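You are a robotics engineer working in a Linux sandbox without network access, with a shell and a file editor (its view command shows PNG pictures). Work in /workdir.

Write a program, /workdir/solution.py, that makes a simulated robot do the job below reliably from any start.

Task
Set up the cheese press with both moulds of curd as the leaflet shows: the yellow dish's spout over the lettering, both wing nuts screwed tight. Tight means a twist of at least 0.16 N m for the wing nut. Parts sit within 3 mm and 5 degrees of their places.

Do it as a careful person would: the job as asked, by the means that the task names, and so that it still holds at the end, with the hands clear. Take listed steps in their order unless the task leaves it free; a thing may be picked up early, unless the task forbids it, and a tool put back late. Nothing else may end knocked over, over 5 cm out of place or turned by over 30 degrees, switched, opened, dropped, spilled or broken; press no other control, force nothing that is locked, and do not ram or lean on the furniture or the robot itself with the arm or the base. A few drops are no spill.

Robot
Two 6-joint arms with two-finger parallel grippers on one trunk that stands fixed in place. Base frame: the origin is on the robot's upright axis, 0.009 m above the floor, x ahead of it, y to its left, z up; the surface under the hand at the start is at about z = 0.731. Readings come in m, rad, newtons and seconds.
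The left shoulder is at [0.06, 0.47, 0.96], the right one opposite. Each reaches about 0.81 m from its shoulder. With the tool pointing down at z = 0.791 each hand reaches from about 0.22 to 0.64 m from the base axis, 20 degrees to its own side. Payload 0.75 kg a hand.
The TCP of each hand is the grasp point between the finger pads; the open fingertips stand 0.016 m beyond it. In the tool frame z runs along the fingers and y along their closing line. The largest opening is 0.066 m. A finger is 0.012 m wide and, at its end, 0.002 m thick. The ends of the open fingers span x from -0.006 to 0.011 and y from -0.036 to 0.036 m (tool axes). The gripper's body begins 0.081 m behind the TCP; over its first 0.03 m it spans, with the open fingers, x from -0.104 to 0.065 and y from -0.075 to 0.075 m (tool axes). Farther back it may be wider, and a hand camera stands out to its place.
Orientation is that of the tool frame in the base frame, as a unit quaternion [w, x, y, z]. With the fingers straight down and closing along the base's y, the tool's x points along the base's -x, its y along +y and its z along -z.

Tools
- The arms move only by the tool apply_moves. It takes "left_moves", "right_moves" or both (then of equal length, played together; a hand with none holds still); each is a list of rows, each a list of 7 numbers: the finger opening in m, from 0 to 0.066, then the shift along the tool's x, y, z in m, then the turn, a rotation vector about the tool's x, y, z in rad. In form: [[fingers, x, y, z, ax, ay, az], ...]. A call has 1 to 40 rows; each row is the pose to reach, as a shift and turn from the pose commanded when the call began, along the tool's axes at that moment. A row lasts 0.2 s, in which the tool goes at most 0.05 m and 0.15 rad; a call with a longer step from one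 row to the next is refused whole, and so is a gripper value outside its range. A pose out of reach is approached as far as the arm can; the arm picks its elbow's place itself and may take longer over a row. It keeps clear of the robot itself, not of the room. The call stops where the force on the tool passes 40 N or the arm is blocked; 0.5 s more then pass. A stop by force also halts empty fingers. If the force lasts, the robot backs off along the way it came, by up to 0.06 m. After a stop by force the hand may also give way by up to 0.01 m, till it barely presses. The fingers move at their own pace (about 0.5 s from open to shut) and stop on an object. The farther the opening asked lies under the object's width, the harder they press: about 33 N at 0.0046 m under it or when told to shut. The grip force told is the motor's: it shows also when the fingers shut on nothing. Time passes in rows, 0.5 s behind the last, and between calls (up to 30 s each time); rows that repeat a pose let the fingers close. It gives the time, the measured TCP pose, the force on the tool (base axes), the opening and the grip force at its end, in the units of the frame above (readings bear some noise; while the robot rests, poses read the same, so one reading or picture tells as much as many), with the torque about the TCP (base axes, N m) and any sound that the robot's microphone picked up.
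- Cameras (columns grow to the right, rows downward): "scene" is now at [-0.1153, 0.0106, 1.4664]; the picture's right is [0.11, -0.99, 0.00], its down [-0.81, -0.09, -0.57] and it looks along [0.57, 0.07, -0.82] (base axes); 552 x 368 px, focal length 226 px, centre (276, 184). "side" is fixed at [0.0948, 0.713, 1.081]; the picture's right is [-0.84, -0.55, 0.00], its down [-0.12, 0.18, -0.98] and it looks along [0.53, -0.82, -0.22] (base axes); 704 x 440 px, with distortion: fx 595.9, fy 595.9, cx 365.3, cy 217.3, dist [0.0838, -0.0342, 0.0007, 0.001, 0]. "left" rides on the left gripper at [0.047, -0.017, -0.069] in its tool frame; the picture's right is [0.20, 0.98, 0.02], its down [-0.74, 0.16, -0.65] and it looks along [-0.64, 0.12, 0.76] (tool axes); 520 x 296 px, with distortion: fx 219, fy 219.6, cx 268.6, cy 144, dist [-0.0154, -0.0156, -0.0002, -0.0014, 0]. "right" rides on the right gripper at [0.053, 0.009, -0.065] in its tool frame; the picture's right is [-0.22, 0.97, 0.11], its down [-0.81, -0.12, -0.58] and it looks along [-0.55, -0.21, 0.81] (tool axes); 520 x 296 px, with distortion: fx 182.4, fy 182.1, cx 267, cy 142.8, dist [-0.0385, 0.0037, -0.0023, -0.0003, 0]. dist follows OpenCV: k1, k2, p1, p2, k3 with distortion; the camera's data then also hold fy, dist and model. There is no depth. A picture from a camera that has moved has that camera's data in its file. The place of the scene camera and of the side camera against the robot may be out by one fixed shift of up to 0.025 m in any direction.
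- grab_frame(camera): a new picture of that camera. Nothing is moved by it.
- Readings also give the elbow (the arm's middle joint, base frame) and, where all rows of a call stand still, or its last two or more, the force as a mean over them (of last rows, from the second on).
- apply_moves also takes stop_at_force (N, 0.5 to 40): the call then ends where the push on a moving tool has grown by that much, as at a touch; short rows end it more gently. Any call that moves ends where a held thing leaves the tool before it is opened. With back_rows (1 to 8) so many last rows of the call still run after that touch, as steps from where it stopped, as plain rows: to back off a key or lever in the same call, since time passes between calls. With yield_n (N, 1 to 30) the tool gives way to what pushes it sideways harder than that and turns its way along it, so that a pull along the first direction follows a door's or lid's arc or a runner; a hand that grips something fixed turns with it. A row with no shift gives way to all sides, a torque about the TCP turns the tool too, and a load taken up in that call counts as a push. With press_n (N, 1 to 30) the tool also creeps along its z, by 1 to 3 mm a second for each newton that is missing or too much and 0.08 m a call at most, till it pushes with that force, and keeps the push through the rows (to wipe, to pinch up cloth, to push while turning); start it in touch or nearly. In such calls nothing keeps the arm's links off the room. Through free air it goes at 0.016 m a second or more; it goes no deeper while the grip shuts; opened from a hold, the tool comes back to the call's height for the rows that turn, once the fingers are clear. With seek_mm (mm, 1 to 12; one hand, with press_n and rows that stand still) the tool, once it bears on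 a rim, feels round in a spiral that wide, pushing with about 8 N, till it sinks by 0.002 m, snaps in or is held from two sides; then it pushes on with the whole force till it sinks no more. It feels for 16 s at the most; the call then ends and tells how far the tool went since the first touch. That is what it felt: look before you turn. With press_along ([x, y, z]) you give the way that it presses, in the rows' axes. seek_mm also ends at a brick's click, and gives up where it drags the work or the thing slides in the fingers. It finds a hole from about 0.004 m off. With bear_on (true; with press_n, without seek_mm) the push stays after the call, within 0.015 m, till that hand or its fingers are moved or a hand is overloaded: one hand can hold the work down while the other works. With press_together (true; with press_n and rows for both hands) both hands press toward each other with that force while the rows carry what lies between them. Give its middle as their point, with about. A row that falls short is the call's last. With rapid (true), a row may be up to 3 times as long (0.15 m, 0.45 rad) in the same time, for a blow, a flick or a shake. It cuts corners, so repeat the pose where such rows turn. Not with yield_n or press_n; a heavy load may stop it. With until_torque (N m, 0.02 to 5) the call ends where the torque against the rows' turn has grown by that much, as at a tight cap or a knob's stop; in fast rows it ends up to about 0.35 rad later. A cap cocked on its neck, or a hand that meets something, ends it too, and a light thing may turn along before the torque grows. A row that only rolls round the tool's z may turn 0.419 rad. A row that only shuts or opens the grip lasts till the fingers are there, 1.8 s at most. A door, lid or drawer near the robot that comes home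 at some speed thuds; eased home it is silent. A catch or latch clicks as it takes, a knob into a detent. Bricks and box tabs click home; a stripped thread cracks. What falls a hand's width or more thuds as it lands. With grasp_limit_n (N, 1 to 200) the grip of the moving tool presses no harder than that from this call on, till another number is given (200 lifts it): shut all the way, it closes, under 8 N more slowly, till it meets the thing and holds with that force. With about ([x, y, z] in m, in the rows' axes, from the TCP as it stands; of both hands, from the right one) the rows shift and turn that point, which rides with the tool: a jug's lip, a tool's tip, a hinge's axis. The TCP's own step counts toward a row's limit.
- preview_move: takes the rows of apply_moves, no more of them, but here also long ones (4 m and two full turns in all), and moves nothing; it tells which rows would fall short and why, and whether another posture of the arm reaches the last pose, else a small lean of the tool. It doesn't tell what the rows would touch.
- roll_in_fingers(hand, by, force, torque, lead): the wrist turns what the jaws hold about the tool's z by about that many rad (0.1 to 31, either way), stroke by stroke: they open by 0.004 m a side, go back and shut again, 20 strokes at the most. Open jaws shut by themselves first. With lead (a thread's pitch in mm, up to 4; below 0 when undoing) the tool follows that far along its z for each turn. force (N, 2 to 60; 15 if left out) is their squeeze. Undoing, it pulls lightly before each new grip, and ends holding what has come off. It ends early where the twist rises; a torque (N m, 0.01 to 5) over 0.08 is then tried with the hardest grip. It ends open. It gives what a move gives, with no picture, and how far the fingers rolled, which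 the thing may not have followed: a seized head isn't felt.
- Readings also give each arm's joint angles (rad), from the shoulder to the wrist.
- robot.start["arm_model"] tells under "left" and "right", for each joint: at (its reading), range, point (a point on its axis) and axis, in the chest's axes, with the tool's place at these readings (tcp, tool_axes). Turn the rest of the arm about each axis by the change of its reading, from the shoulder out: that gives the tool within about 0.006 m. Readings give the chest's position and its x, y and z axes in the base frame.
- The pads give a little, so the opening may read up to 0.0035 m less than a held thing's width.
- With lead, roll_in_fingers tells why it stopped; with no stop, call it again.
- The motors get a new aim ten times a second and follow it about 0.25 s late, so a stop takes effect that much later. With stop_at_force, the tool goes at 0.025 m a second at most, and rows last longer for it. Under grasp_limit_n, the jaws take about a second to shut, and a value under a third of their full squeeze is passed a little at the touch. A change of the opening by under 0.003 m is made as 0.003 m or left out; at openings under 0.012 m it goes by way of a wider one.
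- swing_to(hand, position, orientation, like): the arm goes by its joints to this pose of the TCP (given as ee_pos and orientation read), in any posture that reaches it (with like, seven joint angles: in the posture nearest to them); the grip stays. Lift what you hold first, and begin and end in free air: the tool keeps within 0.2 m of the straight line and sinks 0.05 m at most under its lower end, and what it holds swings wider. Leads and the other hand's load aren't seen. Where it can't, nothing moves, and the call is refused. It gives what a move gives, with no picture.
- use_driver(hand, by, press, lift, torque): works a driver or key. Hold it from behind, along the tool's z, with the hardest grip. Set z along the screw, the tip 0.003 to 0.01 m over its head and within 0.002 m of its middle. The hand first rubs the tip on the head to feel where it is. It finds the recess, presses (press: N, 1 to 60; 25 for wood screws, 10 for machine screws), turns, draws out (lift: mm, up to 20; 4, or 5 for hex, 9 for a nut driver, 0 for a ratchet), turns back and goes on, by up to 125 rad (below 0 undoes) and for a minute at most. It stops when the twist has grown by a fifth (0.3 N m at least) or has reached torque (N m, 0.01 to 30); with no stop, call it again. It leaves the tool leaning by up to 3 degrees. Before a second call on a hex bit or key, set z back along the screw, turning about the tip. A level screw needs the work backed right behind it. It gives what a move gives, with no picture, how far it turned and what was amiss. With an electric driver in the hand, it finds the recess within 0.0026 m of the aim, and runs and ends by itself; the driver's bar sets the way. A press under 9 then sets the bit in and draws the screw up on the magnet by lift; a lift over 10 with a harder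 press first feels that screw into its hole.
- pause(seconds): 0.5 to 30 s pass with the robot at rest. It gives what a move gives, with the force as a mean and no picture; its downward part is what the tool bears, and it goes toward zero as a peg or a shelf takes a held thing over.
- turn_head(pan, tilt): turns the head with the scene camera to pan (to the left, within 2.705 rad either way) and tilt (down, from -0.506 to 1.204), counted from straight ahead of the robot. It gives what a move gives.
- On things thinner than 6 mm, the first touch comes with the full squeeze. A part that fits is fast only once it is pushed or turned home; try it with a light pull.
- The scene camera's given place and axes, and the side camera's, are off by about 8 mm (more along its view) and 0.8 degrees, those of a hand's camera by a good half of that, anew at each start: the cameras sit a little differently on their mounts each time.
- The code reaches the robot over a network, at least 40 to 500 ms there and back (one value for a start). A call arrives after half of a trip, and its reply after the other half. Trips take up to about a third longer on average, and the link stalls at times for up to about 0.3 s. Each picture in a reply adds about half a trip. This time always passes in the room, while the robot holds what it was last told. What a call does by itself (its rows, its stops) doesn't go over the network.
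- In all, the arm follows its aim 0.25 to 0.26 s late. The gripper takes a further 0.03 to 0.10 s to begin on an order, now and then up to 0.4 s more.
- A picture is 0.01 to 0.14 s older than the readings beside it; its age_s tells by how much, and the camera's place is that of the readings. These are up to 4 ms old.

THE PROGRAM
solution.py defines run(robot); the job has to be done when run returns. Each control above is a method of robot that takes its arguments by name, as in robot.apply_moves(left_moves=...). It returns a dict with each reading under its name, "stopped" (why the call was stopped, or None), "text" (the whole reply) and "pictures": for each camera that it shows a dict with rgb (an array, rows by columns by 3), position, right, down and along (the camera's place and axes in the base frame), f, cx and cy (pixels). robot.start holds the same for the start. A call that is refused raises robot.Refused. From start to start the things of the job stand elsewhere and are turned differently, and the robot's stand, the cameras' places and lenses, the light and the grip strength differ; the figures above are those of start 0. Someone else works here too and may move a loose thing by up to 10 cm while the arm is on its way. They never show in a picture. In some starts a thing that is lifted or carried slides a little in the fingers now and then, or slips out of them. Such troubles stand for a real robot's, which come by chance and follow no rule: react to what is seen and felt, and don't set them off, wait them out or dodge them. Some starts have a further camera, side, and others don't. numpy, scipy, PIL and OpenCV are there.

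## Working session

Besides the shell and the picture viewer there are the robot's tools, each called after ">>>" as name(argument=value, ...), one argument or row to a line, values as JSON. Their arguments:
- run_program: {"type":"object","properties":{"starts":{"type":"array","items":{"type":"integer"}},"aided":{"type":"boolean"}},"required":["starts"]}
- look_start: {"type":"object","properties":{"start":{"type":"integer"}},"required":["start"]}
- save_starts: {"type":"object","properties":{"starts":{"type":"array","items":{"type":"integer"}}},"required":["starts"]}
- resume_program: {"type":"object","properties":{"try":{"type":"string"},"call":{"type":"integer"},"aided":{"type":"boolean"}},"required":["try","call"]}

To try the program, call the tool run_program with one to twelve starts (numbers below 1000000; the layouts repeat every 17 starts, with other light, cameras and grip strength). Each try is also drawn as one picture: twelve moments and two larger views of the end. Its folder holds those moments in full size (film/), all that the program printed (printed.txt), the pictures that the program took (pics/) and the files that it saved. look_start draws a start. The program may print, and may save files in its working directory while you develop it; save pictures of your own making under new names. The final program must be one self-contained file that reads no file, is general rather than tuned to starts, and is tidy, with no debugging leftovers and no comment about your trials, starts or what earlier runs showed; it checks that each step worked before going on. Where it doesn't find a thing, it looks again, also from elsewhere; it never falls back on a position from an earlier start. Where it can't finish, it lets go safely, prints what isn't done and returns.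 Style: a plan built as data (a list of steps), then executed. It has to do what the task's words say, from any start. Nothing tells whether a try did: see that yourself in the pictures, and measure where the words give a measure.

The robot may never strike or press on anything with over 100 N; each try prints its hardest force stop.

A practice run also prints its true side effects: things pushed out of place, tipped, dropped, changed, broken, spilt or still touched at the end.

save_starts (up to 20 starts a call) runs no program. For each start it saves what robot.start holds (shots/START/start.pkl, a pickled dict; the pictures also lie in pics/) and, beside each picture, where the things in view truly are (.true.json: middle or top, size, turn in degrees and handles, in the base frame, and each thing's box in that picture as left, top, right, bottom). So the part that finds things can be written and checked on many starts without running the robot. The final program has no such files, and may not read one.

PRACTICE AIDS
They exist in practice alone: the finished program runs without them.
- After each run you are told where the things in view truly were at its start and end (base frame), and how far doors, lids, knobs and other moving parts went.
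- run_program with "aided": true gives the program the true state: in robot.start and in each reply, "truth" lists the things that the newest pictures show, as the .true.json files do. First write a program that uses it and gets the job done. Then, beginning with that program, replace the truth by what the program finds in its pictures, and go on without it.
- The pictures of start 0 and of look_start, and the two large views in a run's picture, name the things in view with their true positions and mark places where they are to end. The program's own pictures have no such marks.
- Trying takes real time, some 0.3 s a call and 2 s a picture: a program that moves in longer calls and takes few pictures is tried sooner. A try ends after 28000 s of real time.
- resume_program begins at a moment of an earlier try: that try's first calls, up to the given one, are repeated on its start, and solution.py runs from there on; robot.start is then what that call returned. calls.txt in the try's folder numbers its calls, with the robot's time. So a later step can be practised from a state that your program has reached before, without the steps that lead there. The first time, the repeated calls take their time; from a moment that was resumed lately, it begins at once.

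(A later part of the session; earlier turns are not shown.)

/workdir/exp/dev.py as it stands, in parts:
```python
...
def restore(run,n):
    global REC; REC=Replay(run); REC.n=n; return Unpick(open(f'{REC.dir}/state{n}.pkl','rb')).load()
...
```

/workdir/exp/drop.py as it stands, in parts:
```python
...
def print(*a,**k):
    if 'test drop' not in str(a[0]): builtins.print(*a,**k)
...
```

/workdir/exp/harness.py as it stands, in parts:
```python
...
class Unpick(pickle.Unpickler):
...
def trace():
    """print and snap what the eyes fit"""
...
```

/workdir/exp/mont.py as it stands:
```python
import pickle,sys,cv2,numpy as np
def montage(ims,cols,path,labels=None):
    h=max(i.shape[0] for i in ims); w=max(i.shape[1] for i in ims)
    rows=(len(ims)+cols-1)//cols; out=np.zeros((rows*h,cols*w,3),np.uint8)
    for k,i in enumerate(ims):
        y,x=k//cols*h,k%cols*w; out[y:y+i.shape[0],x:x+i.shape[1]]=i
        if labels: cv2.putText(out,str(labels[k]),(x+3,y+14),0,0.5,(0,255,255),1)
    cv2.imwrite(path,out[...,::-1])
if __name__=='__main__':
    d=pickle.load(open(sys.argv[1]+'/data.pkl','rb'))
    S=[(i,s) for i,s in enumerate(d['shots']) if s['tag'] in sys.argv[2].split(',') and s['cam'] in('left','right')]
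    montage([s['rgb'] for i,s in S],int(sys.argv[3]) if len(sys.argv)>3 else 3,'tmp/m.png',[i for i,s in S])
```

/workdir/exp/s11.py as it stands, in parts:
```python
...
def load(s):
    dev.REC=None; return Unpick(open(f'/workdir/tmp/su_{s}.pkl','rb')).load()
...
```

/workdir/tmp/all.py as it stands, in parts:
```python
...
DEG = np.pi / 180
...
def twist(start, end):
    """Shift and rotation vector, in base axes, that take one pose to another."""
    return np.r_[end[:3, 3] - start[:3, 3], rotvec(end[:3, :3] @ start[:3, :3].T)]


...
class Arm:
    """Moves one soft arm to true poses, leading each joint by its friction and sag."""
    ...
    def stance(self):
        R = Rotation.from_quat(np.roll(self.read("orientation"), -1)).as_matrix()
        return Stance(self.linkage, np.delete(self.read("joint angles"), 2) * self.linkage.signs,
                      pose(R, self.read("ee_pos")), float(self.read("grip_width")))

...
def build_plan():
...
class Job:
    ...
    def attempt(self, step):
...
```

>>> run_program(
  starts=[58,59,60,61,62,63,64,65,66,67],
  aided=true,
)

```text
start 58: the program ran to its end; ended at 2171 s after 992 calls; force stops 0; side effects: none; picture: runs/036_start58/film.png
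truly, at the start (base frame, m): whey dish middle [0.434, 0.298, 0.77], turned -47.0 degrees; filled curd mould middle [0.421, -0.198, 0.792], turned -142.0 degrees; wooden follower middle [0.472, -0.315, 0.782], turned -44.0 degrees; filled curd mould middle [0.623, 0.399, 0.792], turned -23.0 degrees; wooden follower middle [0.6, 0.306, 0.782], turned -61.0 degrees; press beam middle [0.632, 0.011, 0.768], turned 85.0 degrees; wing nut middle [0.563, -0.142, 0.77], turned 159.0 degrees; wing nut middle [0.626, -0.231, 0.77], turned -73.0 degrees; cheese press base middle [0.508, 0.007, 0.842], turned -91.0 degrees; press parts board middle [0.547, 0.006, 0.756], turned -91.0 degrees
truly, at the end (base frame, m): whey dish middle [0.494, -0.002, 0.803], turned -92.0 degrees; filled curd mould middle [0.506, -0.043, 0.83], turned 65.0 degrees; wooden follower middle [0.506, -0.043, 0.869], turned 89.0 degrees; filled curd mould middle [0.509, 0.038, 0.83], turned -72.0 degrees; wooden follower middle [0.509, 0.039, 0.869], turned -67.0 degrees; press beam middle [0.508, -0.002, 0.902], turned 88.0 degrees; wing nut middle [0.513, 0.101, 0.924], turned 158.0 degrees; wing nut middle [0.505, -0.106, 0.924], turned -11.0 degrees
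Could not put the dish on the base, spout over the lettering: the left arm was stopped: stopped in row 7 (left hand): the held thing left the tool; the commanded pose is now the measured one.
Could not put the dish on the base, spout over the lettering: out of the left arm's reach.
Could not put the dish on the base, spout over the lettering: the dish does not sit right.
Could not lower the beam over the studs: the beam has shifted.
Could not lower the beam over the studs: the beam does not go in.
Could not lower the beam over the studs: the fingers missed the beam.
Could not lower the beam over the studs: the beam has shifted.
Could not lower the beam over the studs: the beam has shifted.
Could not lower the beam over the studs: the beam is no longer where it was.
Could not screw the left wing nut tight: the left arm was stopped: stopped in row 2 (left hand): the held thing left the tool; the commanded pose is now the measured one.
Could not screw the right wing nut tight: the right arm was stopped: stopped in row 2 (right hand): the held thing left the tool; the commanded pose is now the measured one.
undone []

start 59: the program ran to its end; ended at 1894 s after 775 calls; force stops 1, the hardest at 40 N; side effects: none; picture: runs/036_start59/film.png
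truly, at the start (base frame, m): whey dish middle [0.44, 0.193, 0.773], turned 77.0 degrees; filled curd mould middle [0.428, -0.281, 0.796], turned -56.0 degrees; wooden follower middle [0.69, 0.211, 0.786], turned -147.0 degrees; filled curd mould middle [0.421, -0.443, 0.796], turned 94.0 degrees; wooden follower middle [0.639, 0.353, 0.786], turned 103.0 degrees; press beam middle [0.644, -0.035, 0.771], turned 80.0 degrees; wing nut middle [0.608, -0.298, 0.773], turned -67.0 degrees; wing nut middle [0.601, -0.49, 0.773], turned -98.0 degrees; cheese press base middle [0.506, -0.074, 0.848], turned -91.0 degrees; press parts board middle [0.546, -0.075, 0.759], turned -91.0 degrees
truly, at the end (base frame, m): whey dish middle [0.493, -0.071, 0.808], turned -92.0 degrees; filled curd mould middle [0.51, -0.029, 0.836], turned -74.0 degrees; wooden follower middle [0.507, -0.111, 0.876], turned -139.0 degrees; filled curd mould middle [0.507, -0.112, 0.836], turned 171.0 degrees; wooden follower middle [0.511, -0.029, 0.876], turned 129.0 degrees; press beam middle [0.509, -0.071, 0.911], turned 89.0 degrees; wing nut middle [0.511, 0.036, 0.933], turned 41.0 degrees; wing nut middle [0.505, -0.179, 0.933], turned 177.0 degrees
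Could not put the dish on the base, spout over the lettering: out of the left arm's reach.
Could not stand the right mould in the dish: the mould is no longer where it was.
Could not stand the right mould in the dish: the mould is no longer where it was.
undone []

start 60: the program ran to its end; ended at 3989 s after 1348 calls; force stops 4, the hardest at 40 N; side effects: none; picture: runs/036_start60/film.png
truly, at the start (base frame, m): whey dish middle [0.345, 0.186, 0.753], turned -127.0 degrees; filled curd mould middle [0.516, 0.172, 0.779], turned 75.0 degrees; wooden follower middle [0.416, -0.23, 0.769], turned 20.0 degrees; filled curd mould middle [0.651, 0.194, 0.779], turned 6.0 degrees; wooden follower middle [0.501, -0.429, 0.769], turned -30.0 degrees; press beam middle [0.66, -0.064, 0.754], turned 96.0 degrees; wing nut middle [0.64, -0.267, 0.756], turned -67.0 degrees; wing nut middle [0.629, -0.463, 0.756], turned 153.0 degrees; cheese press base middle [0.497, -0.061, 0.829], turned -86.0 degrees; press parts board middle [0.536, -0.059, 0.743], turned -86.0 degrees
truly, at the end (base frame, m): whey dish middle [0.461, -0.08, 0.79], turned -85.0 degrees; filled curd mould middle [0.478, -0.12, 0.818], turned -42.0 degrees; wooden follower middle [0.47, -0.039, 0.857], turned 108.0 degrees; filled curd mould middle [0.471, -0.039, 0.818], turned 54.0 degrees; wooden follower middle [0.478, -0.12, 0.857], turned 69.0 degrees; press beam middle [0.475, -0.08, 0.891], turned 94.0 degrees; wing nut middle [0.64, -0.267, 0.756], turned -67.0 degrees; wing nut middle [0.629, -0.463, 0.756], turned 153.0 degrees
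Could not stand the right mould in the dish: the mould does not go in.
Could not stand the right mould in the dish: the mould is no longer where it was.
Could not stand the right mould in the dish: the left arm was stopped: stopped in row 7 (left hand): the held thing left the tool; the commanded pose is now the measured one.
Could not stand the right mould in the dish: the left arm was stopped: stopped in row 5 (left hand): the held thing left the tool; the commanded pose is now the measured one.
Could not stand the right mould in the dish: the mould is no longer where it was.
Could not lower the beam over the studs: the right arm was stopped: stopped in row 26 (right hand): the held thing left the tool; the commanded pose is now the measured one.
Could not lower the beam over the studs: cannot find a beam.
Could not lower the beam over the studs: cannot find a beam.
Could not lower the beam over the studs: the beam is no longer where it was.
Could not lower the beam over the studs: cannot find a beam.
Could not lower the beam over the studs: cannot find a beam.
Could not lower the beam over the studs: cannot find a beam.
Could not lower the beam over the studs: cannot find a beam.
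Could not lower the beam over the studs: cannot find a beam.
Could not lower the beam over the studs: cannot find a beam.
Could not lower the beam over the studs: the beam does not sit right.
Could not lower the beam over the studs: the right arm was stopped: stopped in row 4 (right hand): the force on the tool passed its limit at 40 N (the readings are from after the stop); the commanded pose is now the measured one.
undone ['lower the beam over the studs']

start 61: the program ran to its end; ended at 3933 s after 1039 calls; force stops 0; side effects: none; picture: runs/036_start61/film.png
truly, at the start (base frame, m): whey dish middle [0.367, 0.296, 0.764], turned 174.0 degrees; filled curd mould middle [0.419, -0.165, 0.787], turned -148.0 degrees; wooden follower middle [0.596, 0.297, 0.777], turned -22.0 degrees; filled curd mould middle [0.4, -0.318, 0.783], turned 5.0 degrees; wooden follower middle [0.605, 0.425, 0.777], turned -121.0 degrees; press beam middle [0.608, 0.055, 0.763], turned 113.0 degrees; wing nut middle [0.637, -0.128, 0.764], turned -27.0 degrees; wing nut middle [0.583, -0.352, 0.764], turned -126.0 degrees; cheese press base middle [0.484, 0.029, 0.837], turned -83.0 degrees; press parts board middle [0.523, 0.033, 0.751], turned -83.0 degrees
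truly, at the end (base frame, m): whey dish middle [0.47, 0.027, 0.798], turned -84.0 degrees; filled curd mould middle [0.48, 0.07, 0.826], turned 105.0 degrees; wooden follower middle [0.489, -0.011, 0.864], turned -5.0 degrees; filled curd mould middle [0.489, -0.011, 0.826], turned 177.0 degrees; wooden follower middle [0.48, 0.071, 0.864], turned 13.0 degrees; press beam middle [0.484, 0.03, 0.898], turned 96.0 degrees; wing nut middle [0.472, 0.133, 0.929], turned -23.0 degrees; wing nut middle [0.584, -0.352, 0.764], turned -126.0 degrees
Could not put a wing nut on the right stud: cannot find a nut.
Could not put a wing nut on the right stud: the nut has shifted.
Could not put a wing nut on the right stud: no arm can get at the nut.
Could not put a wing nut on the right stud: the nut has shifted.
Could not put a wing nut on the right stud: no arm can get at the nut.
Could not put a wing nut on the right stud: no arm can get at the nut.
Could not put a wing nut on the right stud: the nut is no longer where it was.
Could not put a wing nut on the right stud: the nut is no longer where it was.
Could not put a wing nut on the right stud: the nut is no longer where it was.
Could not put a wing nut on the right stud: the nut is no longer where it was.
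Could not put a wing nut on the right stud: cannot find a nut.
Could not put a wing nut on the right stud: the nut has shifted.
undone ['put a wing nut on the right stud']

start 62: the program ran to its end; ended at 1290 s after 597 calls; force stops 0; side effects: none; picture: runs/036_start62/film.png
truly, at the start (base frame, m): whey dish middle [0.479, 0.184, 0.756], turned -125.0 degrees; filled curd mould middle [0.676, 0.128, 0.778], turned -14.0 degrees; wooden follower middle [0.679, 0.204, 0.768], turned 23.0 degrees; filled curd mould middle [0.369, -0.491, 0.778], turned 145.0 degrees; wooden follower middle [0.477, -0.341, 0.768], turned -26.0 degrees; press beam middle [0.637, -0.167, 0.754], turned 85.0 degrees; wing nut middle [0.567, -0.326, 0.756], turned 51.0 degrees; wing nut middle [0.499, -0.493, 0.756], turned -63.0 degrees; cheese press base middle [0.495, -0.159, 0.827], turned -94.0 degrees; press parts board middle [0.533, -0.162, 0.743], turned -94.0 degrees
truly, at the end (base frame, m): whey dish middle [0.475, -0.16, 0.789], turned -92.0 degrees; filled curd mould middle [0.49, -0.12, 0.816], turned 168.0 degrees; wooden follower middle [0.49, -0.119, 0.854], turned 53.0 degrees; filled curd mould middle [0.487, -0.201, 0.816], turned 24.0 degrees; wooden follower middle [0.487, -0.2, 0.854], turned -70.0 degrees; press beam middle [0.488, -0.16, 0.887], turned 88.0 degrees; wing nut middle [0.492, -0.058, 0.909], turned -17.0 degrees; wing nut middle [0.486, -0.263, 0.909], turned 31.0 degrees
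undone []

start 63: the program ran to its end; ended at 1373 s after 575 calls; force stops 0; side effects: none; picture: runs/036_start63/film.png
truly, at the start (base frame, m): whey dish middle [0.392, 0.23, 0.755], turned 178.0 degrees; filled curd mould middle [0.642, 0.235, 0.778], turned 70.0 degrees; wooden follower middle [0.427, -0.362, 0.768], turned -41.0 degrees; filled curd mould middle [0.516, 0.302, 0.778], turned -140.0 degrees; wooden follower middle [0.388, -0.225, 0.768], turned -165.0 degrees; press beam middle [0.617, -0.076, 0.753], turned 99.0 degrees; wing nut middle [0.64, -0.245, 0.755], turned -58.0 degrees; wing nut middle [0.509, -0.4, 0.755], turned -154.0 degrees; cheese press base middle [0.48, -0.054, 0.83], turned -90.0 degrees; press parts board middle [0.52, -0.054, 0.741], turned -90.0 degrees
truly, at the end (base frame, m): whey dish middle [0.466, -0.055, 0.79], turned -90.0 degrees; filled curd mould middle [0.48, -0.097, 0.818], turned -25.0 degrees; wooden follower middle [0.48, -0.097, 0.858], turned -139.0 degrees; filled curd mould middle [0.48, -0.013, 0.818], turned -171.0 degrees; wooden follower middle [0.48, -0.014, 0.858], turned -126.0 degrees; press beam middle [0.479, -0.053, 0.892], turned 90.0 degrees; wing nut middle [0.48, 0.053, 0.915], turned -146.0 degrees; wing nut middle [0.479, -0.162, 0.915], turned -8.0 degrees
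Could not stand the right mould in the dish: the mould is no longer where it was.
undone []

start 64: the program ran to its end; ended at 1274 s after 601 calls; force stops 0; side effects: none; picture: runs/036_start64/film.png
truly, at the start (base frame, m): whey dish middle [0.388, 0.114, 0.764], turned -149.0 degrees; filled curd mould middle [0.441, -0.329, 0.789], turned -147.0 degrees; wooden follower middle [0.651, 0.1, 0.779], turned -21.0 degrees; filled curd mould middle [0.5, -0.495, 0.789], turned 154.0 degrees; wooden follower middle [0.555, 0.127, 0.779], turned 46.0 degrees; press beam middle [0.619, -0.122, 0.764], turned 90.0 degrees; wing nut middle [0.533, -0.321, 0.766], turned 23.0 degrees; wing nut middle [0.597, -0.509, 0.766], turned -63.0 degrees; cheese press base middle [0.507, -0.134, 0.841], turned -92.0 degrees; press parts board middle [0.547, -0.136, 0.752], turned -92.0 degrees
truly, at the end (base frame, m): whey dish middle [0.485, -0.132, 0.801], turned -89.0 degrees; filled curd mould middle [0.499, -0.091, 0.829], turned 123.0 degrees; wooden follower middle [0.499, -0.174, 0.868], turned 56.0 degrees; filled curd mould middle [0.499, -0.174, 0.829], turned 156.0 degrees; wooden follower middle [0.499, -0.091, 0.868], turned 89.0 degrees; press beam middle [0.499, -0.132, 0.903], turned 91.0 degrees; wing nut middle [0.498, -0.024, 0.926], turned 87.0 degrees; wing nut middle [0.5, -0.239, 0.926], turned -133.0 degrees
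undone []

start 65: the program ran to its end; ended at 1242 s after 585 calls; force stops 0; side effects: none; picture: runs/036_start65/film.png
truly, at the start (base frame, m): whey dish middle [0.397, 0.149, 0.754], turned -13.0 degrees; filled curd mould middle [0.547, 0.264, 0.777], turned -149.0 degrees; wooden follower middle [0.475, -0.329, 0.767], turned -59.0 degrees; filled curd mould middle [0.386, -0.521, 0.777], turned -166.0 degrees; wooden follower middle [0.67, 0.205, 0.767], turned 118.0 degrees; press beam middle [0.635, -0.134, 0.752], turned 93.0 degrees; wing nut middle [0.634, -0.33, 0.754], turned 60.0 degrees; wing nut middle [0.56, -0.529, 0.754], turned 178.0 degrees; cheese press base middle [0.488, -0.158, 0.829], turned -89.0 degrees; press parts board middle [0.527, -0.157, 0.74], turned -89.0 degrees
truly, at the end (base frame, m): whey dish middle [0.47, -0.157, 0.789], turned -88.0 degrees; filled curd mould middle [0.483, -0.115, 0.817], turned -143.0 degrees; wooden follower middle [0.485, -0.199, 0.856], turned -24.0 degrees; filled curd mould middle [0.485, -0.199, 0.817], turned -63.0 degrees; wooden follower middle [0.483, -0.116, 0.856], turned 40.0 degrees; press beam middle [0.483, -0.157, 0.891], turned 92.0 degrees; wing nut middle [0.48, -0.05, 0.913], turned -92.0 degrees; wing nut middle [0.487, -0.264, 0.913], turned -61.0 degrees
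Could not put the dish on the base, spout over the lettering: the dish is no longer where it was.
undone []

start 66: the program ran to its end; ended at 1893 s after 724 calls; force stops 0; side effects: none; picture: runs/036_start66/film.png
truly, at the start (base frame, m): whey dish middle [0.422, 0.297, 0.758], turned 163.0 degrees; filled curd mould middle [0.595, 0.222, 0.781], turned -180.0 degrees; wooden follower middle [0.471, -0.219, 0.771], turned -20.0 degrees; filled curd mould middle [0.457, -0.38, 0.781], turned -83.0 degrees; wooden follower middle [0.708, 0.322, 0.767], turned -12.0 degrees; press beam middle [0.652, -0.169, 0.756], turned -86.0 degrees; wing nut middle [0.547, -0.224, 0.758], turned -119.0 degrees; wing nut middle [0.611, -0.293, 0.758], turned 75.0 degrees; cheese press base middle [0.498, 0.002, 0.833], turned -91.0 degrees; press parts board middle [0.538, 0.001, 0.744], turned -91.0 degrees; oak tile frame middle [0.355, 0.005, 0.652], turned -91.0 degrees; tile parts board middle [0.393, 0.004, 0.643], turned -91.0 degrees
truly, at the end (base frame, m): whey dish middle [0.483, 0.002, 0.793], turned -91.0 degrees; filled curd mould middle [0.499, 0.043, 0.821], turned 135.0 degrees; wooden follower middle [0.498, -0.04, 0.86], turned 94.0 degrees; filled curd mould middle [0.497, -0.04, 0.821], turned -127.0 degrees; wooden follower middle [0.5, 0.043, 0.86], turned -102.0 degrees; press beam middle [0.512, -0.3, 0.756], turned -104.0 degrees; wing nut middle [0.557, -0.23, 0.758], turned -94.0 degrees; wing nut middle [0.611, -0.293, 0.758], turned 75.0 degrees
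Could not stand the left mould in the dish: the mould is no longer where it was.
Could not stand the left mould in the dish: the mould is no longer where it was.
Could not lower the beam over the studs: out of the right arm's reach.
Could not lower the beam over the studs: the right arm was stopped: stopped in row 7 (right hand): the held thing left the tool; the commanded pose is now the measured one.
Could not lower the beam over the studs: the beam sits too awkwardly in the fingers.
Could not lower the beam over the studs: the beam does not go in.
Could not lower the beam over the studs: the fingers missed the beam.
Could not lower the beam over the studs: the fingers missed the beam.
Could not lower the beam over the studs: the fingers missed the beam.
Could not lower the beam over the studs: the beam is no longer where it was.
Could not lower the beam over the studs: apply_moves was refused: row 1 steps farther than a row can; nothing moved.
Could not lower the beam over the studs: the fingers missed the beam.
Could not lower the beam over the studs: the fingers missed the beam.
Could not lower the beam over the studs: the fingers missed the beam.
undone ['lower the beam over the studs']

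start 67: the program ran to its end; ended at 1228 s after 599 calls; force stops 0; side effects: none; picture: runs/036_start67/film.png
truly, at the start (base frame, m): whey dish middle [0.422, 0.25, 0.757], turned -96.0 degrees; filled curd mould middle [0.38, -0.269, 0.774], turned 62.0 degrees; wooden follower middle [0.569, 0.222, 0.77], turned -10.0 degrees; filled curd mould middle [0.382, -0.388, 0.774], turned -150.0 degrees; wooden follower middle [0.588, 0.3, 0.77], turned -5.0 degrees; press beam middle [0.63, -0.151, 0.755], turned 75.0 degrees; wing nut middle [0.521, -0.256, 0.757], turned -146.0 degrees; wing nut middle [0.539, -0.351, 0.757], turned 77.0 degrees; cheese press base middle [0.499, -0.073, 0.83], turned -87.0 degrees; press parts board middle [0.538, -0.071, 0.744], turned -87.0 degrees
truly, at the end (base frame, m): whey dish middle [0.485, -0.073, 0.791], turned -88.0 degrees; filled curd mould middle [0.497, -0.032, 0.819], turned -74.0 degrees; wooden follower middle [0.5, -0.114, 0.857], turned 8.0 degrees; filled curd mould middle [0.501, -0.113, 0.819], turned 135.0 degrees; wooden follower middle [0.498, -0.033, 0.857], turned -105.0 degrees; press beam middle [0.498, -0.074, 0.891], turned 93.0 degrees; wing nut middle [0.494, 0.032, 0.913], turned -77.0 degrees; wing nut middle [0.503, -0.178, 0.913], turned 63.0 degrees
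undone []
```

```bash
cd /workdir && cp -r src tmp/src_bak5; cat exp/tr.sh; n=$(grep -m1 "#### *lower" runs/036_start66/trace.txt | cut -d' ' -f1); W=135 exp/tr.sh 036_start66 $n 724 | grep -v "####" | awk '!/^[0-9]+ beam/ || c++%2==0' | head -90
```

```text
#!/bin/bash
# tr.sh RUN [from] [to]: compact trace
awk -v a=${2:-0} -v b=${3:-99999} '$1>=a && $1<=b' /workdir/runs/$1/trace.txt | sed "s/  */ /g; s/\[ /[/g; s/inspect //; s/('pad', array(/pad/; s/))//; s/ | base err/ b/" | cut -c1-${W:-120}
351 follower 0.68 [41.2 2.3 90.7] 69.0 err [-4.7 -0.6 0.8] tilt 1.6/0 b [-5.5 -1.4 -0.7]
352 == transfer beam right pad [0. 0. 11.3] lean 22 cant 16 cost 5.9 
356 locate beam 0.81 err [-5.4 0.2 0.7] tilt 0.4/0 w 45.2 
359 locate beam 0.85 err [-5.8 0.9 0.8] tilt 0.5/0 w 45.2 
363 locate beam 0.87 err [-5.4 0.1 0.1] tilt 6.5/8 w 32.1 pad[1.7, -0.1, 14. ]
365 locate beam 0.85 err [-7.1 5.5 1.3] tilt 3.8/5 w 31.5 pad[1.5, -0. , 14.5]
365 SETBACK Setback("out of the right arm's reach") ['fit:2012', 'insert:1975', 'glide:1327', 'joints:1290']
368 locate beam 0.87 err [-4.5 -3.3 -0.2] tilt 2.6/3 w 31.2 pad[0.9, -0.1, 16.8]
373 == transfer beam right pad [0. 0. 8.9] lean 30 cant 0 cost 1.1 
375 locate beam 0.84 err [-4. -2. -0.5] tilt 0.3/0 w 45.2 
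378 locate beam 0.82 err [-3.7 -1.9 -0.1] tilt 0.4/0 w 45.2 
382 SETBACK Stopped('the right arm was stopped: stopped in row 7 (right hand): the held thing left the tool; the commanded pose is now 
383 LOST beam [291.9 -396. 774.2]
395 SEARCH beam 5 [(4, 0, 0.86)] [([0.303, -0.397, 0.744], 75.0, 0)]
401 SEARCH beam 8 [(5, 0, 0.82)] [([0.303, -0.397, 0.744], 75.0, 0)]
401 FOUND beam [298.3 -399.1 744. ] 0 press [405.8 -187.8 -2. ]
401 == transfer beam right pad [0. 0. 9.4] lean 25 cant -10 cost 2.1 
403 locate beam 0.74 err [-4.8 -2.9 0.2] tilt 0.2/0 w 44.8 
407 locate beam 0.75 err [-4.4 -2.1 0.4] tilt 0.3/0 w 44.8 
412 locate beam 0.84 err [-4.4 -2.5 0.4] tilt 7.9/8 w 31.4 pad[-0.6, -0.2, 7.9]
412 SETBACK Setback('the beam sits too awkwardly in the fingers') ['fit:2012', 'insert:1974', 'carry:1944']
416 locate beam 0.86 err [-5.2 -2.3 0. ] tilt 3.8/1 w 31.4 pad[-0.5, 0.3, 8.6]
422 == transfer beam right pad [0. 0. 8.9] lean 30 cant 0 cost 2.7 
424 locate beam 0.85 err [-3.9 -1.6 -0.5] tilt 0.6/0 w 45.0 
428 locate beam 0.81 err [-3.6 -2. -0.3] tilt 0.7/0 w 45.0 
434 locate beam 0.86 err [-3. -3.2 -0.3] tilt 1.2/2 w 31.2 pad[0.3, -0.7, 8.4]
436 locate beam 0.89 err [-6.3 -0.5 0.9] tilt 2.4/4 w 31.2 pad[0.6, -0.3, 7.3]
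442 beam 0.91 [19.9 26.5 195.1] -3.5 err [-5.6 -0.3 0.8] tilt 3.0/3 b [-5.3 -1.2 -0.5]
452 beam 0.87 [20.7 21.9 181.9] -3.6 err [-6. -0.5 1. ] tilt 0.5/0 b [-5.6 -0.7 -0.2]
460 beam 0.87 [19.7 22.1 172. ] -3.1 err [-5.8 -0.3 1.2] tilt 2.6/3 b [-5.7 -0.9 -0.2]
468 beam 0.89 [20.3 21.2 180.1] -3.0 err [-5.8 -0.2 1.1] tilt 0.4/0 b [-5.8 -0.8 -0.4]
478 beam 0.85 [22.1 20.8 175.5] -2.5 err [-5.6 0. 0.7] tilt 0.5/1 b [-6.1 -0.8 -0.2]
484 beam 0.9 [41.1 41.5 177.3] -6.2 err [-5.2 -1. 1.5] tilt 4.8/5 b [-5.9 -1.5 -0.2]
494 beam 0.87 [19.7 20.6 179.7] -2.5 err [-5.4 -1.2 1.6] tilt 0.4/1 b [-5.8 -1.5 -0.6]
502 beam 0.87 [16.5 20.2 173. ] -2.5 err [-5.8 -0.5 1.2] tilt 1.2/1 b [-5.7 -1.2 -0.3]
510 beam 0.89 [18.8 21.1 184.4] -2.8 err [-6.2 -1.1 1.3] tilt 0.3/0 b [-6. -1.1 -0.4]
520 beam 0.9 [18.5 19.8 188.9] -2.6 err [-6.3 -0.9 1.6] tilt 0.2/0 b [-5.9 -1.2 -0.6]
527 beam 0.91 [41.5 42.1 182.8] -5.7 err [-5.8 -0.6 0.8] tilt 3.8/4 b [-6. -1.3 -0.3]
537 beam 0.89 [16.9 20.4 182.6] -2.5 err [-5.5 -0. 1.5] tilt 0.4/0 b [-5.6 -0.9 -0.5]
545 beam 0.91 [18.1 19.2 169.6] -2.2 err [-6. -0.6 1.4] tilt 3.8/4 b [-6. -1. -0.5]
553 beam 0.9 [19.7 18.8 179.8] -2.5 err [-5.5 -1.1 0.6] tilt 0.2/1 b [-6.1 -1.4 -0.6]
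563 beam 0.91 [17.1 20.2 190.4] -2.2 err [-5.8 -0.6 1. ] tilt 1.0/1 b [-5.6 -1.3 -0.7]
568 SETBACK Setback('the beam does not go in') ['fit:2012', 'insert:1984']
574 locate beam 0.87 err [-4.7 -1.1 0.2] tilt 2.1/2 w 31.0 pad[1.3, 0.1, 9.1]
580 == transfer beam right pad [0. 0. 8.9] lean 28 cant -0 cost 3.4 
582 locate beam 0.74 err [-4.3 -4.3 2.6] tilt 1.8/0 w 45.0 
586 locate beam 0.83 err [-5.4 -7.9 0.7] tilt 1.2/0 w 45.0 
590 SETBACK Setback('the fingers missed the beam') ['fit:2010', 'pick:1907']
595 == transfer beam right pad [19.9 0. 8.9] lean 21 cant 0 cost 4.3 
597 locate beam 0.49 err [-32.9 18. 0.8] tilt 1.2/0 w 45.0 
601 locate beam 0.45 err [-30.8 27.5 0.9] tilt 1.2/0 w 45.0 
605 SETBACK Setback('the fingers missed the beam') ['fit:2010', 'pick:1907']
610 LOST nut [541.6 -225. 746. ]
622 SEARCH nut 5 [(5, 3, 0.53)] [([0.553, -0.226, 0.758], -119.0, 0)]
629 SEARCH nut 8 [(4, 1, 0.53)] [([0.553, -0.226, 0.758], -119.0, 0)]
629 FOUND nut [548.5 -227.2 757.9] 0 press [228.1 61.1 11.6]
629 == transfer beam right pad [0. 0. 8.9] lean 31 cant -0 cost 4.4 
632 locate beam 0.56 err [-31.2 24.3 1.4] tilt 1.2/0 w 44.6 
636 locate beam 0.49 err [-31.8 27. 1.4] tilt 1.2/0 w 44.6 
640 SETBACK Setback('the fingers missed the beam') ['fit:2010', 'pick:1907']
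645 == transfer beam right pad [-19.9 0. 8.9] lean 21 cant -0 cost 4.9 
647 locate beam 0.33 err [-31.5 21.2 1.4] tilt 1.2/0 w 45.0 
647 LOST beam [473.3 -281.8 747.5]
647 SETBACK Setback('the beam is no longer where it was') ['fit:2010', 'pick:1901']
659 SEARCH beam 5 [(4, 0, 0.86)] [([0.501, -0.305, 0.756], -102.0, 0)]
666 SEARCH beam 8 [(4, 1, 0.9)] [([0.501, -0.305, 0.756], -102.0, 0)]
666 FOUND beam [496.9 -305.8 755.9] 0 press [308. 10.6 9.4]
666 == transfer beam right pad [19.9 0. 8.9] lean 37 cant -0 cost 5.1 
668 locate beam 0.82 err [-4.2 -0.4 0.8] tilt 0.6/0 w 45.0 
672 locate beam 0.81 err [-4.4 -0.4 0.4] tilt 1.1/0 w 45.0 
676 SETBACK Setback('apply_moves was refused: row 1 steps farther than a row can; nothing moved') ['fit:2010', 'pick:1905', 'grip:1370'
680 == transfer beam right pad [0. 0. 8.9] lean 30 cant 1 cost 5.1 
682 locate beam 0.8 err [-4.4 2.2 0.6] tilt 1.1/0 w 44.5 
686 locate beam 0.79 err [-4.6 0.5 0.4] tilt 1.1/0 w 44.5 
690 SETBACK Setback('the fingers missed the beam') ['fit:2010', 'pick:1907']
695 == transfer beam right pad [0. 0. 8.9] lean 19 cant 11 cost 5.5 
697 locate beam 0.82 err [-5.2 -0.6 0.2] tilt 1.1/0 w 45.0 
701 locate beam 0.83 err [-5. -1. 0.3] tilt 1.1/0 w 45.0 
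705 SETBACK Setback('the fingers missed the beam') ['fit:2010', 'pick:1907']
710 == transfer beam right pad [19.9 0. 8.9] lean 23 cant -1 cost 5.9 
712 locate beam 0.81 err [-4.4 -0.1 0.9] tilt 1.4/0 w 45.0 
716 locate beam 0.78 err [-4.4 0.4 0.5] tilt 1.6/0 w 45.0 
720 SETBACK Setback('the fingers missed the beam') ['fit:2010', 'pick:1907']
```

```bash
cd /workdir && awk '$1>=378 && $1<=386 || $1>=437 && $1<=447 || $1>=672 && $1<=678' runs/036_start66/log.txt | cut -c1-330; cat > exp/c1.py <<'E'
"""c1.py RUN n0 n1: replay, print command against reading"""
from dev import *
import dev,io,contextlib
run,n0,n1=sys.argv[1],int(sys.argv[2]),int(sys.argv[3]); old=Arm.play; O=sys.stdout
def play(s,c,**k):
    try: old(s,c,**k)
    finally:
        d=twist(s.stance().reading,s.command)
        if n0<=dev.REC.n<=n1: print(dev.REC.n,s.side,len(c),(d[:3]*1e3).round(),(d[3:]/DEG).round(1),'trim',(s.trim*1e3).round(),'fr',(s.friction*1e3).round(),file=O)
Arm.play=play
L=[l for l in open(f'/workdir/runs/{run}/trace.txt') if '####' in l]
for l,m in zip(L,L[1:]):
    if int(m.split()[0])>n0 and int(l.split()[0])<n1:
        J=restore(run,int(l.split()[0])); step=[p for p in build_plan() if p.words in l][0]
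        with contextlib.redirect_stdout(io.StringIO()): J.attempt(step)
E
cd exp && timeout 500 python c1.py 036_start66 372 447 | grep right
```

```text
379 apply_moves right {'right_moves': 4} 1090.7 None [0.2828, -0.3866, 0.7484] [-4.7, -2.8, 4.3] [-0.12, 0.16, -0.03] 0.0452 0.1 []
380 apply_moves right {'right_moves': 2} 1091.8 None [0.2842, -0.3874, 0.7495] [2.8, 2.2, -7.1] [0.18, -0.1, 0.0] 0.0452 0.1 []
381 apply_moves right {'right_moves': 2} 1093.5 None [0.2843, -0.3873, 0.75] [-2.4, -1.9, 0.0] [0.02, 0.02, -0.06] 0.031 33.0 []
382 apply_moves right {'right_moves': 7} 1096.0 stopped in row 7 (right hand): the held thing left the tool; the commanded pose is now the measured one [0.2858, -0.3845, 0.7895] [2.7, 0.8, 0.2] [-0.14, 0.1, 0.03] 0.0 25.6 ['stopped in row 7 (right hand): the held thing left the tool; the commanded pose is now the measured one']
383 apply_moves right {'right_moves': 2} 1097.2 None [0.2857, -0.3844, 0.7896] [1.6, 0.0, -4.2] [-0.08, 0.1, -0.08] 0.0 25.8 []
384 apply_moves right {'right_moves': 2} 1098.3 None [0.2857, -0.3844, 0.7896] [0.7, 0.5, -5.4] [-0.1, 0.1, -0.04] 0.0141 0.0 []
385 apply_moves right {'right_moves': 7} 1100.4 None [0.2878, -0.3815, 0.8295] [-0.4, -1.3, -6.3] [0.13, -0.19, 0.09] 0.0141 0.0 []
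386 apply_moves right {'right_moves': 19} 1105.0 None [0.3564, -0.6036, 1.0303] [0.6, 0.4, -5.4] [-0.17, -0.16, 0.0] 0.0141 0.1 []
437 apply_moves right {'right_moves': 9} 1236.5 None [0.5257, -0.0315, 0.9681] [-16.7, -12.6, -4.6] [0.17, -0.11, -0.08] 0.0312 33.0 []
439 apply_moves left {'left_moves': 40} 1246.4 None [0.453, 0.1227, 0.9352] [0.3, 0.7, 3.7] [0.03, -0.08, 0.25] 0.0659 0.1 []
440 apply_moves left {'left_moves': 1} 1247.4 None [0.4528, 0.1227, 0.9346] [-0.8, 0.6, 2.6] [0.07, -0.08, 0.2] 0.0659 0.1 []
443 apply_moves right {'right_moves': 6} 1250.3 None [0.5245, -0.0322, 0.9569] [-8.4, -5.3, -1.5] [-0.04, -0.01, -0.03] 0.0312 32.7 []
444 apply_moves right {'right_moves': 9} 1252.9 None [0.523, -0.0304, 0.9537] [-14.9, -10.7, -3.9] [0.13, -0.06, -0.04] 0.0312 32.9 []
445 apply_moves right {'right_moves': 9} 1255.4 None [0.525, -0.0303, 0.9547] [21.1, 14.8, 0.2] [-0.1, 0.1, 0.03] 0.031 32.7 []
673 apply_moves right {'right_moves': 5} 1785.3 None [0.5203, -0.3644, 0.7865] [-16.1, -4.4, 23.6] [0.17, 0.51, 0.09] 0.0462 3.9 []
674 apply_moves right {'right_moves': 8} 1787.7 None [0.5242, -0.3653, 0.7865] [-6.5, -2.2, 20.9] [0.1, 0.26, -0.15] 0.0448 0.1 []
675 apply_moves right {'right_moves': 8} 1790.0 None [0.5236, -0.3666, 0.786] [-0.5, -0.2, 21.4] [0.37, 0.33, -0.25] 0.0443 0.0 []
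678 apply_moves right {'right_moves': 23} 1796.2 None [0.3405, -0.6178, 1.0346] [1.0, 0.0, -5.7] [-0.08, -0.22, -0.06] 0.0583 0.0 []
372 right 19 [ 2. -1. 12.] [-1.  -1.9 -0.3] trim [-0.  1.  1. -1. -6. -2.] fr [ 2. 11.  4.  2.  3.  4.]
374 right 20 [ 0.  2. -1.] [-0.1  0.1  0.4] trim [-0.  1. -0. -1. -6. -2.] fr [ 2. 11.  5.  2.  4.  4.]
376 right 4 [ 5.  5. -0.] [ 0.2 -0.7 -0. ] trim [ 1.  2. -2.  0. -3. -1.] fr [ 3. 12.  3.  1.  1.  2.]
377 right 2 [4. 4. 1.] [ 0.2 -0.6 -0.1] trim [ 2.  3. -4.  0. -2.  1.] fr [ 4. 12.  6.  1.  0.  4.]
379 right 4 [5. 2. 1.] [ 0.2 -0.9  0.1] trim [ 2.  2. -5.  0. -1.  1.] fr [ 4. 12.  6.  1.  1.  4.]
380 right 2 [4. 2. 5.] [ 0.6 -1.1 -0.4] trim [ 2.  1. -4. -2. -1.  2.] fr [ 4. 11.  5.  3.  1.  5.]
381 right 2 [4. 3. 2.] [ 0.5 -0.9  0.2] trim [ 1.  1. -4. -0. -1.  1.] fr [ 4. 11.  5.  2.  1.  4.]
382 right 7 [0. 0. 0.] [0. 0. 0.] trim [ 1.  1. -4. -0. -1.  1.] fr [ 4. 11.  5.  2.  1.  4.]
383 right 2 [4. 3. 3.] [ 0.5 -0.8  0.2] trim [ 1.  1. -4. -0. -1.  1.] fr [ 4. 11.  5.  2.  1.  4.]
384 right 2 [4. 3. 3.] [ 0.6 -0.8  0.1] trim [ 1.  1. -4. -0. -1.  1.] fr [ 4. 11.  5.  2.  1.  4.]
385 right 7 [4. 2. 6.] [ 0.6 -0.8  0.4] trim [ 1.  1. -4. -0. -1.  1.] fr [ 4. 11.  5.  2.  1.  4.]
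386 right 19 [ 2. -0. 11.] [-1.2 -1.3 -0.5] trim [ 1.  2. -4. -1.  0. -0.] fr [ 4. 10.  5.  2.  3.  6.]
388 right 15 [-0.  0. -0.] [ 0.3  0.6 -0.4] trim [ 4.  3. -5. -3.  0.  3.] fr [1. 9. 6. 0. 3. 8.]
390 right 8 [ 1. -2. -0.] [-0.3 -0.2  0. ] trim [ 3.  3. -4. -2. -1.  3.] fr [2. 9. 7. 1. 2. 8.]
392 right 23 [-1. -0.  4.] [0.9 0.  0.3] trim [ 1.  5. -1. -3. -1. -0.] fr [ 0. 11.  5.  2.  1.  5.]
394 right 13 [ 1. -9. -2.] [-1.2  1.   5.9] trim [ 1.  5. -0. -1. -1. -1.] fr [ 0. 11.  6.  0.  1.  6.]
396 right 20 [-6.  0. -6.] [-2.2  0.7  5.4] trim [ 15.  -3.  13.  -5.  -5. -10.] fr [ 4. 19. 16.  4.  5.  8.]
398 right 16 [ 5.  6. -2.] [-1.8  0.7  5.5] trim [ 20.   2.   9. -15.  -5. -11.] fr [ 4. 24. 13.  6.  4.  7.]
400 right 11 [ 2. 11. -5.] [-1.8  0.3  5.5] trim [ 20.   5.  -5. -20.   3.   1.] fr [ 0. 26. 16.  0.  8.  0.]
402 right 33 [1. 3. 1.] [-1.7 -0.2  5.6] trim [ 20.  10. -10. -20.   6.  -2.] fr [ 4. 26. 16.  6.  8.  0.]
404 right 4 [-1.  3. -4.] [-1.8  0.4  5.8] trim [ 20.  18. -12. -20.   8.  -5.] fr [ 4. 18. 14.  6.  6.  0.]
405 right 3 [6. 7. 1.] [-1.4 -0.9  5.8] trim [ 20.  17. -13. -20.   8.  -5.] fr [ 4. 17. 13.  6.  6.  0.]
406 right 3 [-3.  1. -5.] [-2.1  0.9  6. ] trim [ 20.  20. -11. -20.   8.  -6.] fr [ 4. 13. 10.  6.  6.  1.]
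408 right 4 [-3.  1. -4.] [-1.8  1.2  5.7] trim [ 20.  20. -11. -20.   8.  -6.] fr [ 4. 14. 11.  6.  5.  1.]
409 right 3 [ 2.  3. -3.] [-1.7  0.5  5.7] trim [ 20.  20. -12. -20.  11.  -8.] fr [ 4. 15.  9.  6.  3.  0.]
410 right 2 [ 2.  2. -1.] [-1.6 -0.2  3.7] trim [ 20.  20. -12. -20.  11.  -9.] fr [ 4. 15.  8.  6.  3.  1.]
411 right 7 [6. 6. 4.] [-1.2 -0.6  5.3] trim [ 20.  20. -12. -20.  11.  -9.] fr [ 4. 15.  8.  6.  3.  1.]
413 right 2 [2. 4. 1.] [-1.5  0.1  5.2] trim [ 20.  20. -12. -20.  12. -10.] fr [ 0. 13.  9.  0.  4.  2.]
414 right 7 [6. 5. 4.] [-1.  -0.8  5.5] trim [ 20.  20. -12. -20.  12. -10.] fr [ 0. 13.  9.  0.  4.  2.]
415 right 4 [-1.  0. -3.] [-2.1  0.8  5.6] trim [ 20.  20. -13. -20.  12. -13.] fr [ 0. 10. 10.  0.  4.  5.]
417 right 15 [ 5.  4. -4.] [-1.3  0.   5.2] trim [ 20.  20. -13. -20.  12. -15.] fr [ 4. 11. 10.  6.  4.  4.]
418 right 2 [ 4.  1. -1.] [-1.3 -0.1  5.1] trim [ 20.  20. -13. -20.  12. -15.] fr [ 4. 11. 10.  6.  4.  4.]
419 right 7 [5. 3. 3.] [-1.2 -0.3  5.3] trim [ 20.  20. -13. -20.  12. -15.] fr [ 4. 11. 10.  6.  4.  4.]
420 right 18 [28. 12. 13.] [-2.9 -0.7  5.4] trim [ 20.  20. -10. -20.  11. -17.] fr [ 2. 10.  7.  0.  3.  6.]
421 right 3 [28. 14.  7.] [-2.5 -0.1  5.5] trim [ 20.  20. -20. -20.  11.  -9.] fr [ 0.  0. 16.  0.  2.  0.]
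423 right 20 [-3. -0. -5.] [-1.9  0.9  5.9] trim [ 20.  20. -20. -20.  10.  -3.] fr [ 4. 10. 16.  5.  3.  5.]
425 right 4 [-2. -2. -5.] [-1.9  0.9  5.5] trim [ 20.  20. -16. -20.   7.  -6.] fr [ 4. 11. 16.  6.  6.  8.]
426 right 3 [-2. -1. -4.] [-2.   1.2  5.9] trim [ 20.  20. -14. -20.   6. -10.] fr [ 4. 12. 16.  6.  7.  4.]
427 right 2 [-3. -2. -4.] [-2.3  1.3  5.6] trim [ 20.  20. -14. -20.   7. -12.] fr [ 4. 13. 16.  6.  5.  6.]
429 right 4 [ 2.  3. -4.] [-1.6  0.1  5.4] trim [ 20.  20. -13. -20.   6. -11.] fr [ 4. 13. 16.  6.  4.  5.]
430 right 3 [-1. -1. -0.] [-1.6  0.4  5.7] trim [ 20.  20.  -8. -20.   6. -11.] fr [ 4. 13. 11.  6.  5.  6.]
431 right 3 [-0. -0.  1.] [-1.5  0.2  5.7] trim [ 20.  20.  -6. -20.   6. -13.] fr [ 4. 13. 12.  6.  5.  4.]
432 right 2 [ 3.  2. -1.] [-1.3 -0.3  3.9] trim [ 20.  20.  -5. -20.   5. -11.] fr [ 4. 13. 13.  6.  5.  3.]
433 right 7 [3. 2. 3.] [-1.2 -0.3  5.2] trim [ 20.  20.  -5. -20.   5. -11.] fr [ 4. 13. 13.  6.  5.  3.]
435 right 37 [-32.  31.  -9.] [-0.9 -0.1  5.3] trim [ 20.  20.  -6. -20.   5. -12.] fr [ 2. 13. 12.  0.  5.  4.]
437 right 9 [-34.  30. -10.] [-0.8  0.   5.6] trim [ 20.  20.  -0. -16.   4. -16.] fr [ 4. 15.  6.  0.  4.  0.]
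443 right 6 [-34.  31. -10.] [-0.9  0.2  5.8] trim [ 20.  19.   7. -12.   3. -20.] fr [ 4. 14.  0.  4.  2.  4.]
444 right 9 [-34.  29.  -8.] [-0.9  0.   5.4] trim [ 20.  20.   6. -11.   5. -20.] fr [ 4. 15.  1.  6.  4.  6.]
445 right 9 [-34.  29.   9.] [ 0.1 -1.1  5.7] trim [ 20.  19.  10. -11.   4. -20.] fr [ 4. 14.  0.  6.  4.  6.]
```

```bash
cd /workdir && awk '$1>=392 && $1<=396' runs/036_start66/log.txt | cut -c1-600; cat runs/03[2-6]*/log.txt | grep -o "\['.*'\]$" | sed 's/[0-9.]\+/N/g' | sort | uniq -c | sort -rn | cut -c1-420 | head -30
```

```text
392 apply_moves right {'right_moves': 23} 1119.2 None [0.202, -0.2745, 0.9296] [4.4, 8.8, -1.2] [-0.17, 0.11, -0.08] 0.0659 0.0 []
394 apply_moves right {'right_moves': 13} 1123.0 None [0.1328, -0.3699, 0.924] [-1.0, 6.9, -1.7] [-0.12, -0.01, -0.15] 0.0659 0.1 []
396 apply_moves right {'right_moves': 20} 1139.4 None [0.2845, -0.3501, 0.7931] [2.0, 1.6, 2.2] [-0.11, 0.17, -0.08] 0.0659 0.0 []
   1015 ['stops so far: N, the hardest at N N']
     86 ['stopped in row N (right hand): the torque grew by the amount asked; the commanded pose is now the measured one']
     30 ['stopped in row N (left hand): the torque grew by the amount asked; the commanded pose is now the measured one']
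     25 ['heard: thud']
     23 ['stopped in row N (right hand): the held thing left the tool; the commanded pose is now the measured one']
      9 ['stopped in row N (left hand): the held thing left the tool; the commanded pose is now the measured one']
      5 ['stops so far: N, the hardest at N N', 'stopped in row N (right hand): the force on the tool passed its limit at N N (the readings are from after the stop); the commanded pose is now the measured one']
      3 ['stops so far: N, the hardest at N N', 'stopped in row N (right hand): the torque grew by the amount asked; the commanded pose is now the measured one']
      3 ['stops so far: N, the hardest at N N', 'stopped in row N (left hand): the torque grew by the amount asked; the commanded pose is now the measured one']
      2 ['stops so far: N, the hardest at N N', 'stopped in row N (left hand): the force on the tool passed its limit at N N (the readings are from after the stop); the commanded pose is now the measured one']
      1 ['heard: crash, thud', 'stops so far: N, the hardest at N N']
```

```bash
cd /workdir/exp && cat > c2.py <<'E'
"""c2.py RUN...: joint misses at the end of travel"""
from dev import *
import dev,io,contextlib
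old=Arm.travel; O=sys.stdout; M=[]
def travel(s,r):
    old(s,r); M.append((round(np.abs(r[-1]-s.q).max()*1e3),round(np.abs(s.trim).max()*1e3),dev.REC.n))
Arm.travel=travel
for run in sys.argv[1:]:
  L=[l for l in open(f'/workdir/runs/{run}/trace.txt') if '####' in l]; M=[]
  for l,m in zip(L[1:],L[2:]):
    if 'screw' in l: continue
    J=restore(run,int(l.split()[0])); step=[p for p in build_plan() if p.words in l][0]
    with contextlib.redirect_stdout(io.StringIO()): J.attempt(step)
  print(run,len(M),sorted(M)[::-1][:6],'trim',sorted(m[1] for m in M)[::-1][:6])
E
(timeout 500 python c2.py 036_start62 036_start63 036_start67 > ../tmp/c2.txt &); timeout 500 python c2.py 036_start64 036_start65 036_start59; cat ../tmp/c2.txt; cat > c3.py <<'E'
from dev import *
import dev
for run in sorted(sum((glob.glob(f'/workdir/runs/{a}*') for a in sys.argv[1:]),[])):
    o=[]; dev.REC=None
    for f in sorted(glob.glob(run+'/state*.pkl'),key=lambda f:int(f.split('state')[-1][:-4])):
        J=Unpick(open(f,'rb')).load(); t=[round(np.abs(a.trim).max()*1e3) for a in J.eyes.arms]
        if max(t)>14: o.append((int(f.split('state')[-1][:-4]),*t))
    print(run[-11:],o[:8])
E
python c3.py 036
```

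```text
036_start64 44 [(53, 20, 600), (35, 20, 601), (21, 3, 76), (18, 8, 65), (17, 4, 240), (15, 4, 199)] trim [20, 20, 8, 6, 6, 6]
036_start65 46 [(44, 20, 584), (24, 20, 585), (19, 3, 242), (18, 3, 148), (15, 3, 259), (14, 2, 138)] trim [20, 20, 7, 6, 6, 6]
036_start59 94 [(80, 19, 209), (46, 20, 773), (39, 18, 166), (37, 18, 184), (36, 13, 76), (35, 17, 373)] trim [20, 20, 20, 20, 20, 20]
036_start62 40 [(36, 20, 596), (20, 20, 597), (19, 11, 207), (16, 5, 229), (15, 6, 139), (13, 8, 65)] trim [20, 20, 11, 8, 8, 7]
036_start63 44 [(60, 20, 573), (45, 20, 574), (32, 20, 575), (21, 4, 221), (18, 6, 176), (14, 3, 157)] trim [20, 20, 20, 7, 6, 5]
036_start67 37 [(39, 20, 598), (25, 20, 599), (22, 5, 193), (18, 3, 306), (13, 2, 287), (12, 2, 277)] trim [20, 20, 6, 6, 6, 5]
036_start58 [(240, 9, 16), (301, 11, 16), (409, 15, 11), (546, 12, 16), (592, 15, 11), (776, 15, 11), (966, 20, 10), (990, 20, 20)]
036_start59 [(147, 17, 11), (221, 18, 7), (266, 19, 11), (300, 20, 6), (334, 18, 6), (388, 17, 9), (435, 20, 8), (469, 18, 8)]
036_start60 [(390, 13, 19), (496, 9, 20), (540, 9, 20), (575, 11, 20), (653, 11, 16), (712, 16, 9), (783, 16, 10), (855, 11, 15)]
036_start61 []
036_start62 [(595, 3, 20), (597, 3, 20)]
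036_start63 [(487, 20, 2), (572, 20, 20), (575, 20, 20)]
036_start64 [(599, 5, 20), (601, 5, 20)]
036_start65 [(583, 4, 20), (585, 4, 20)]
036_start66 [(419, 5, 20), (577, 5, 20), (592, 5, 20), (607, 5, 20), (642, 5, 20), (647, 5, 20), (677, 5, 20), (692, 5, 20)]
036_start67 [(500, 20, 2), (597, 20, 20), (599, 20, 20)]
```

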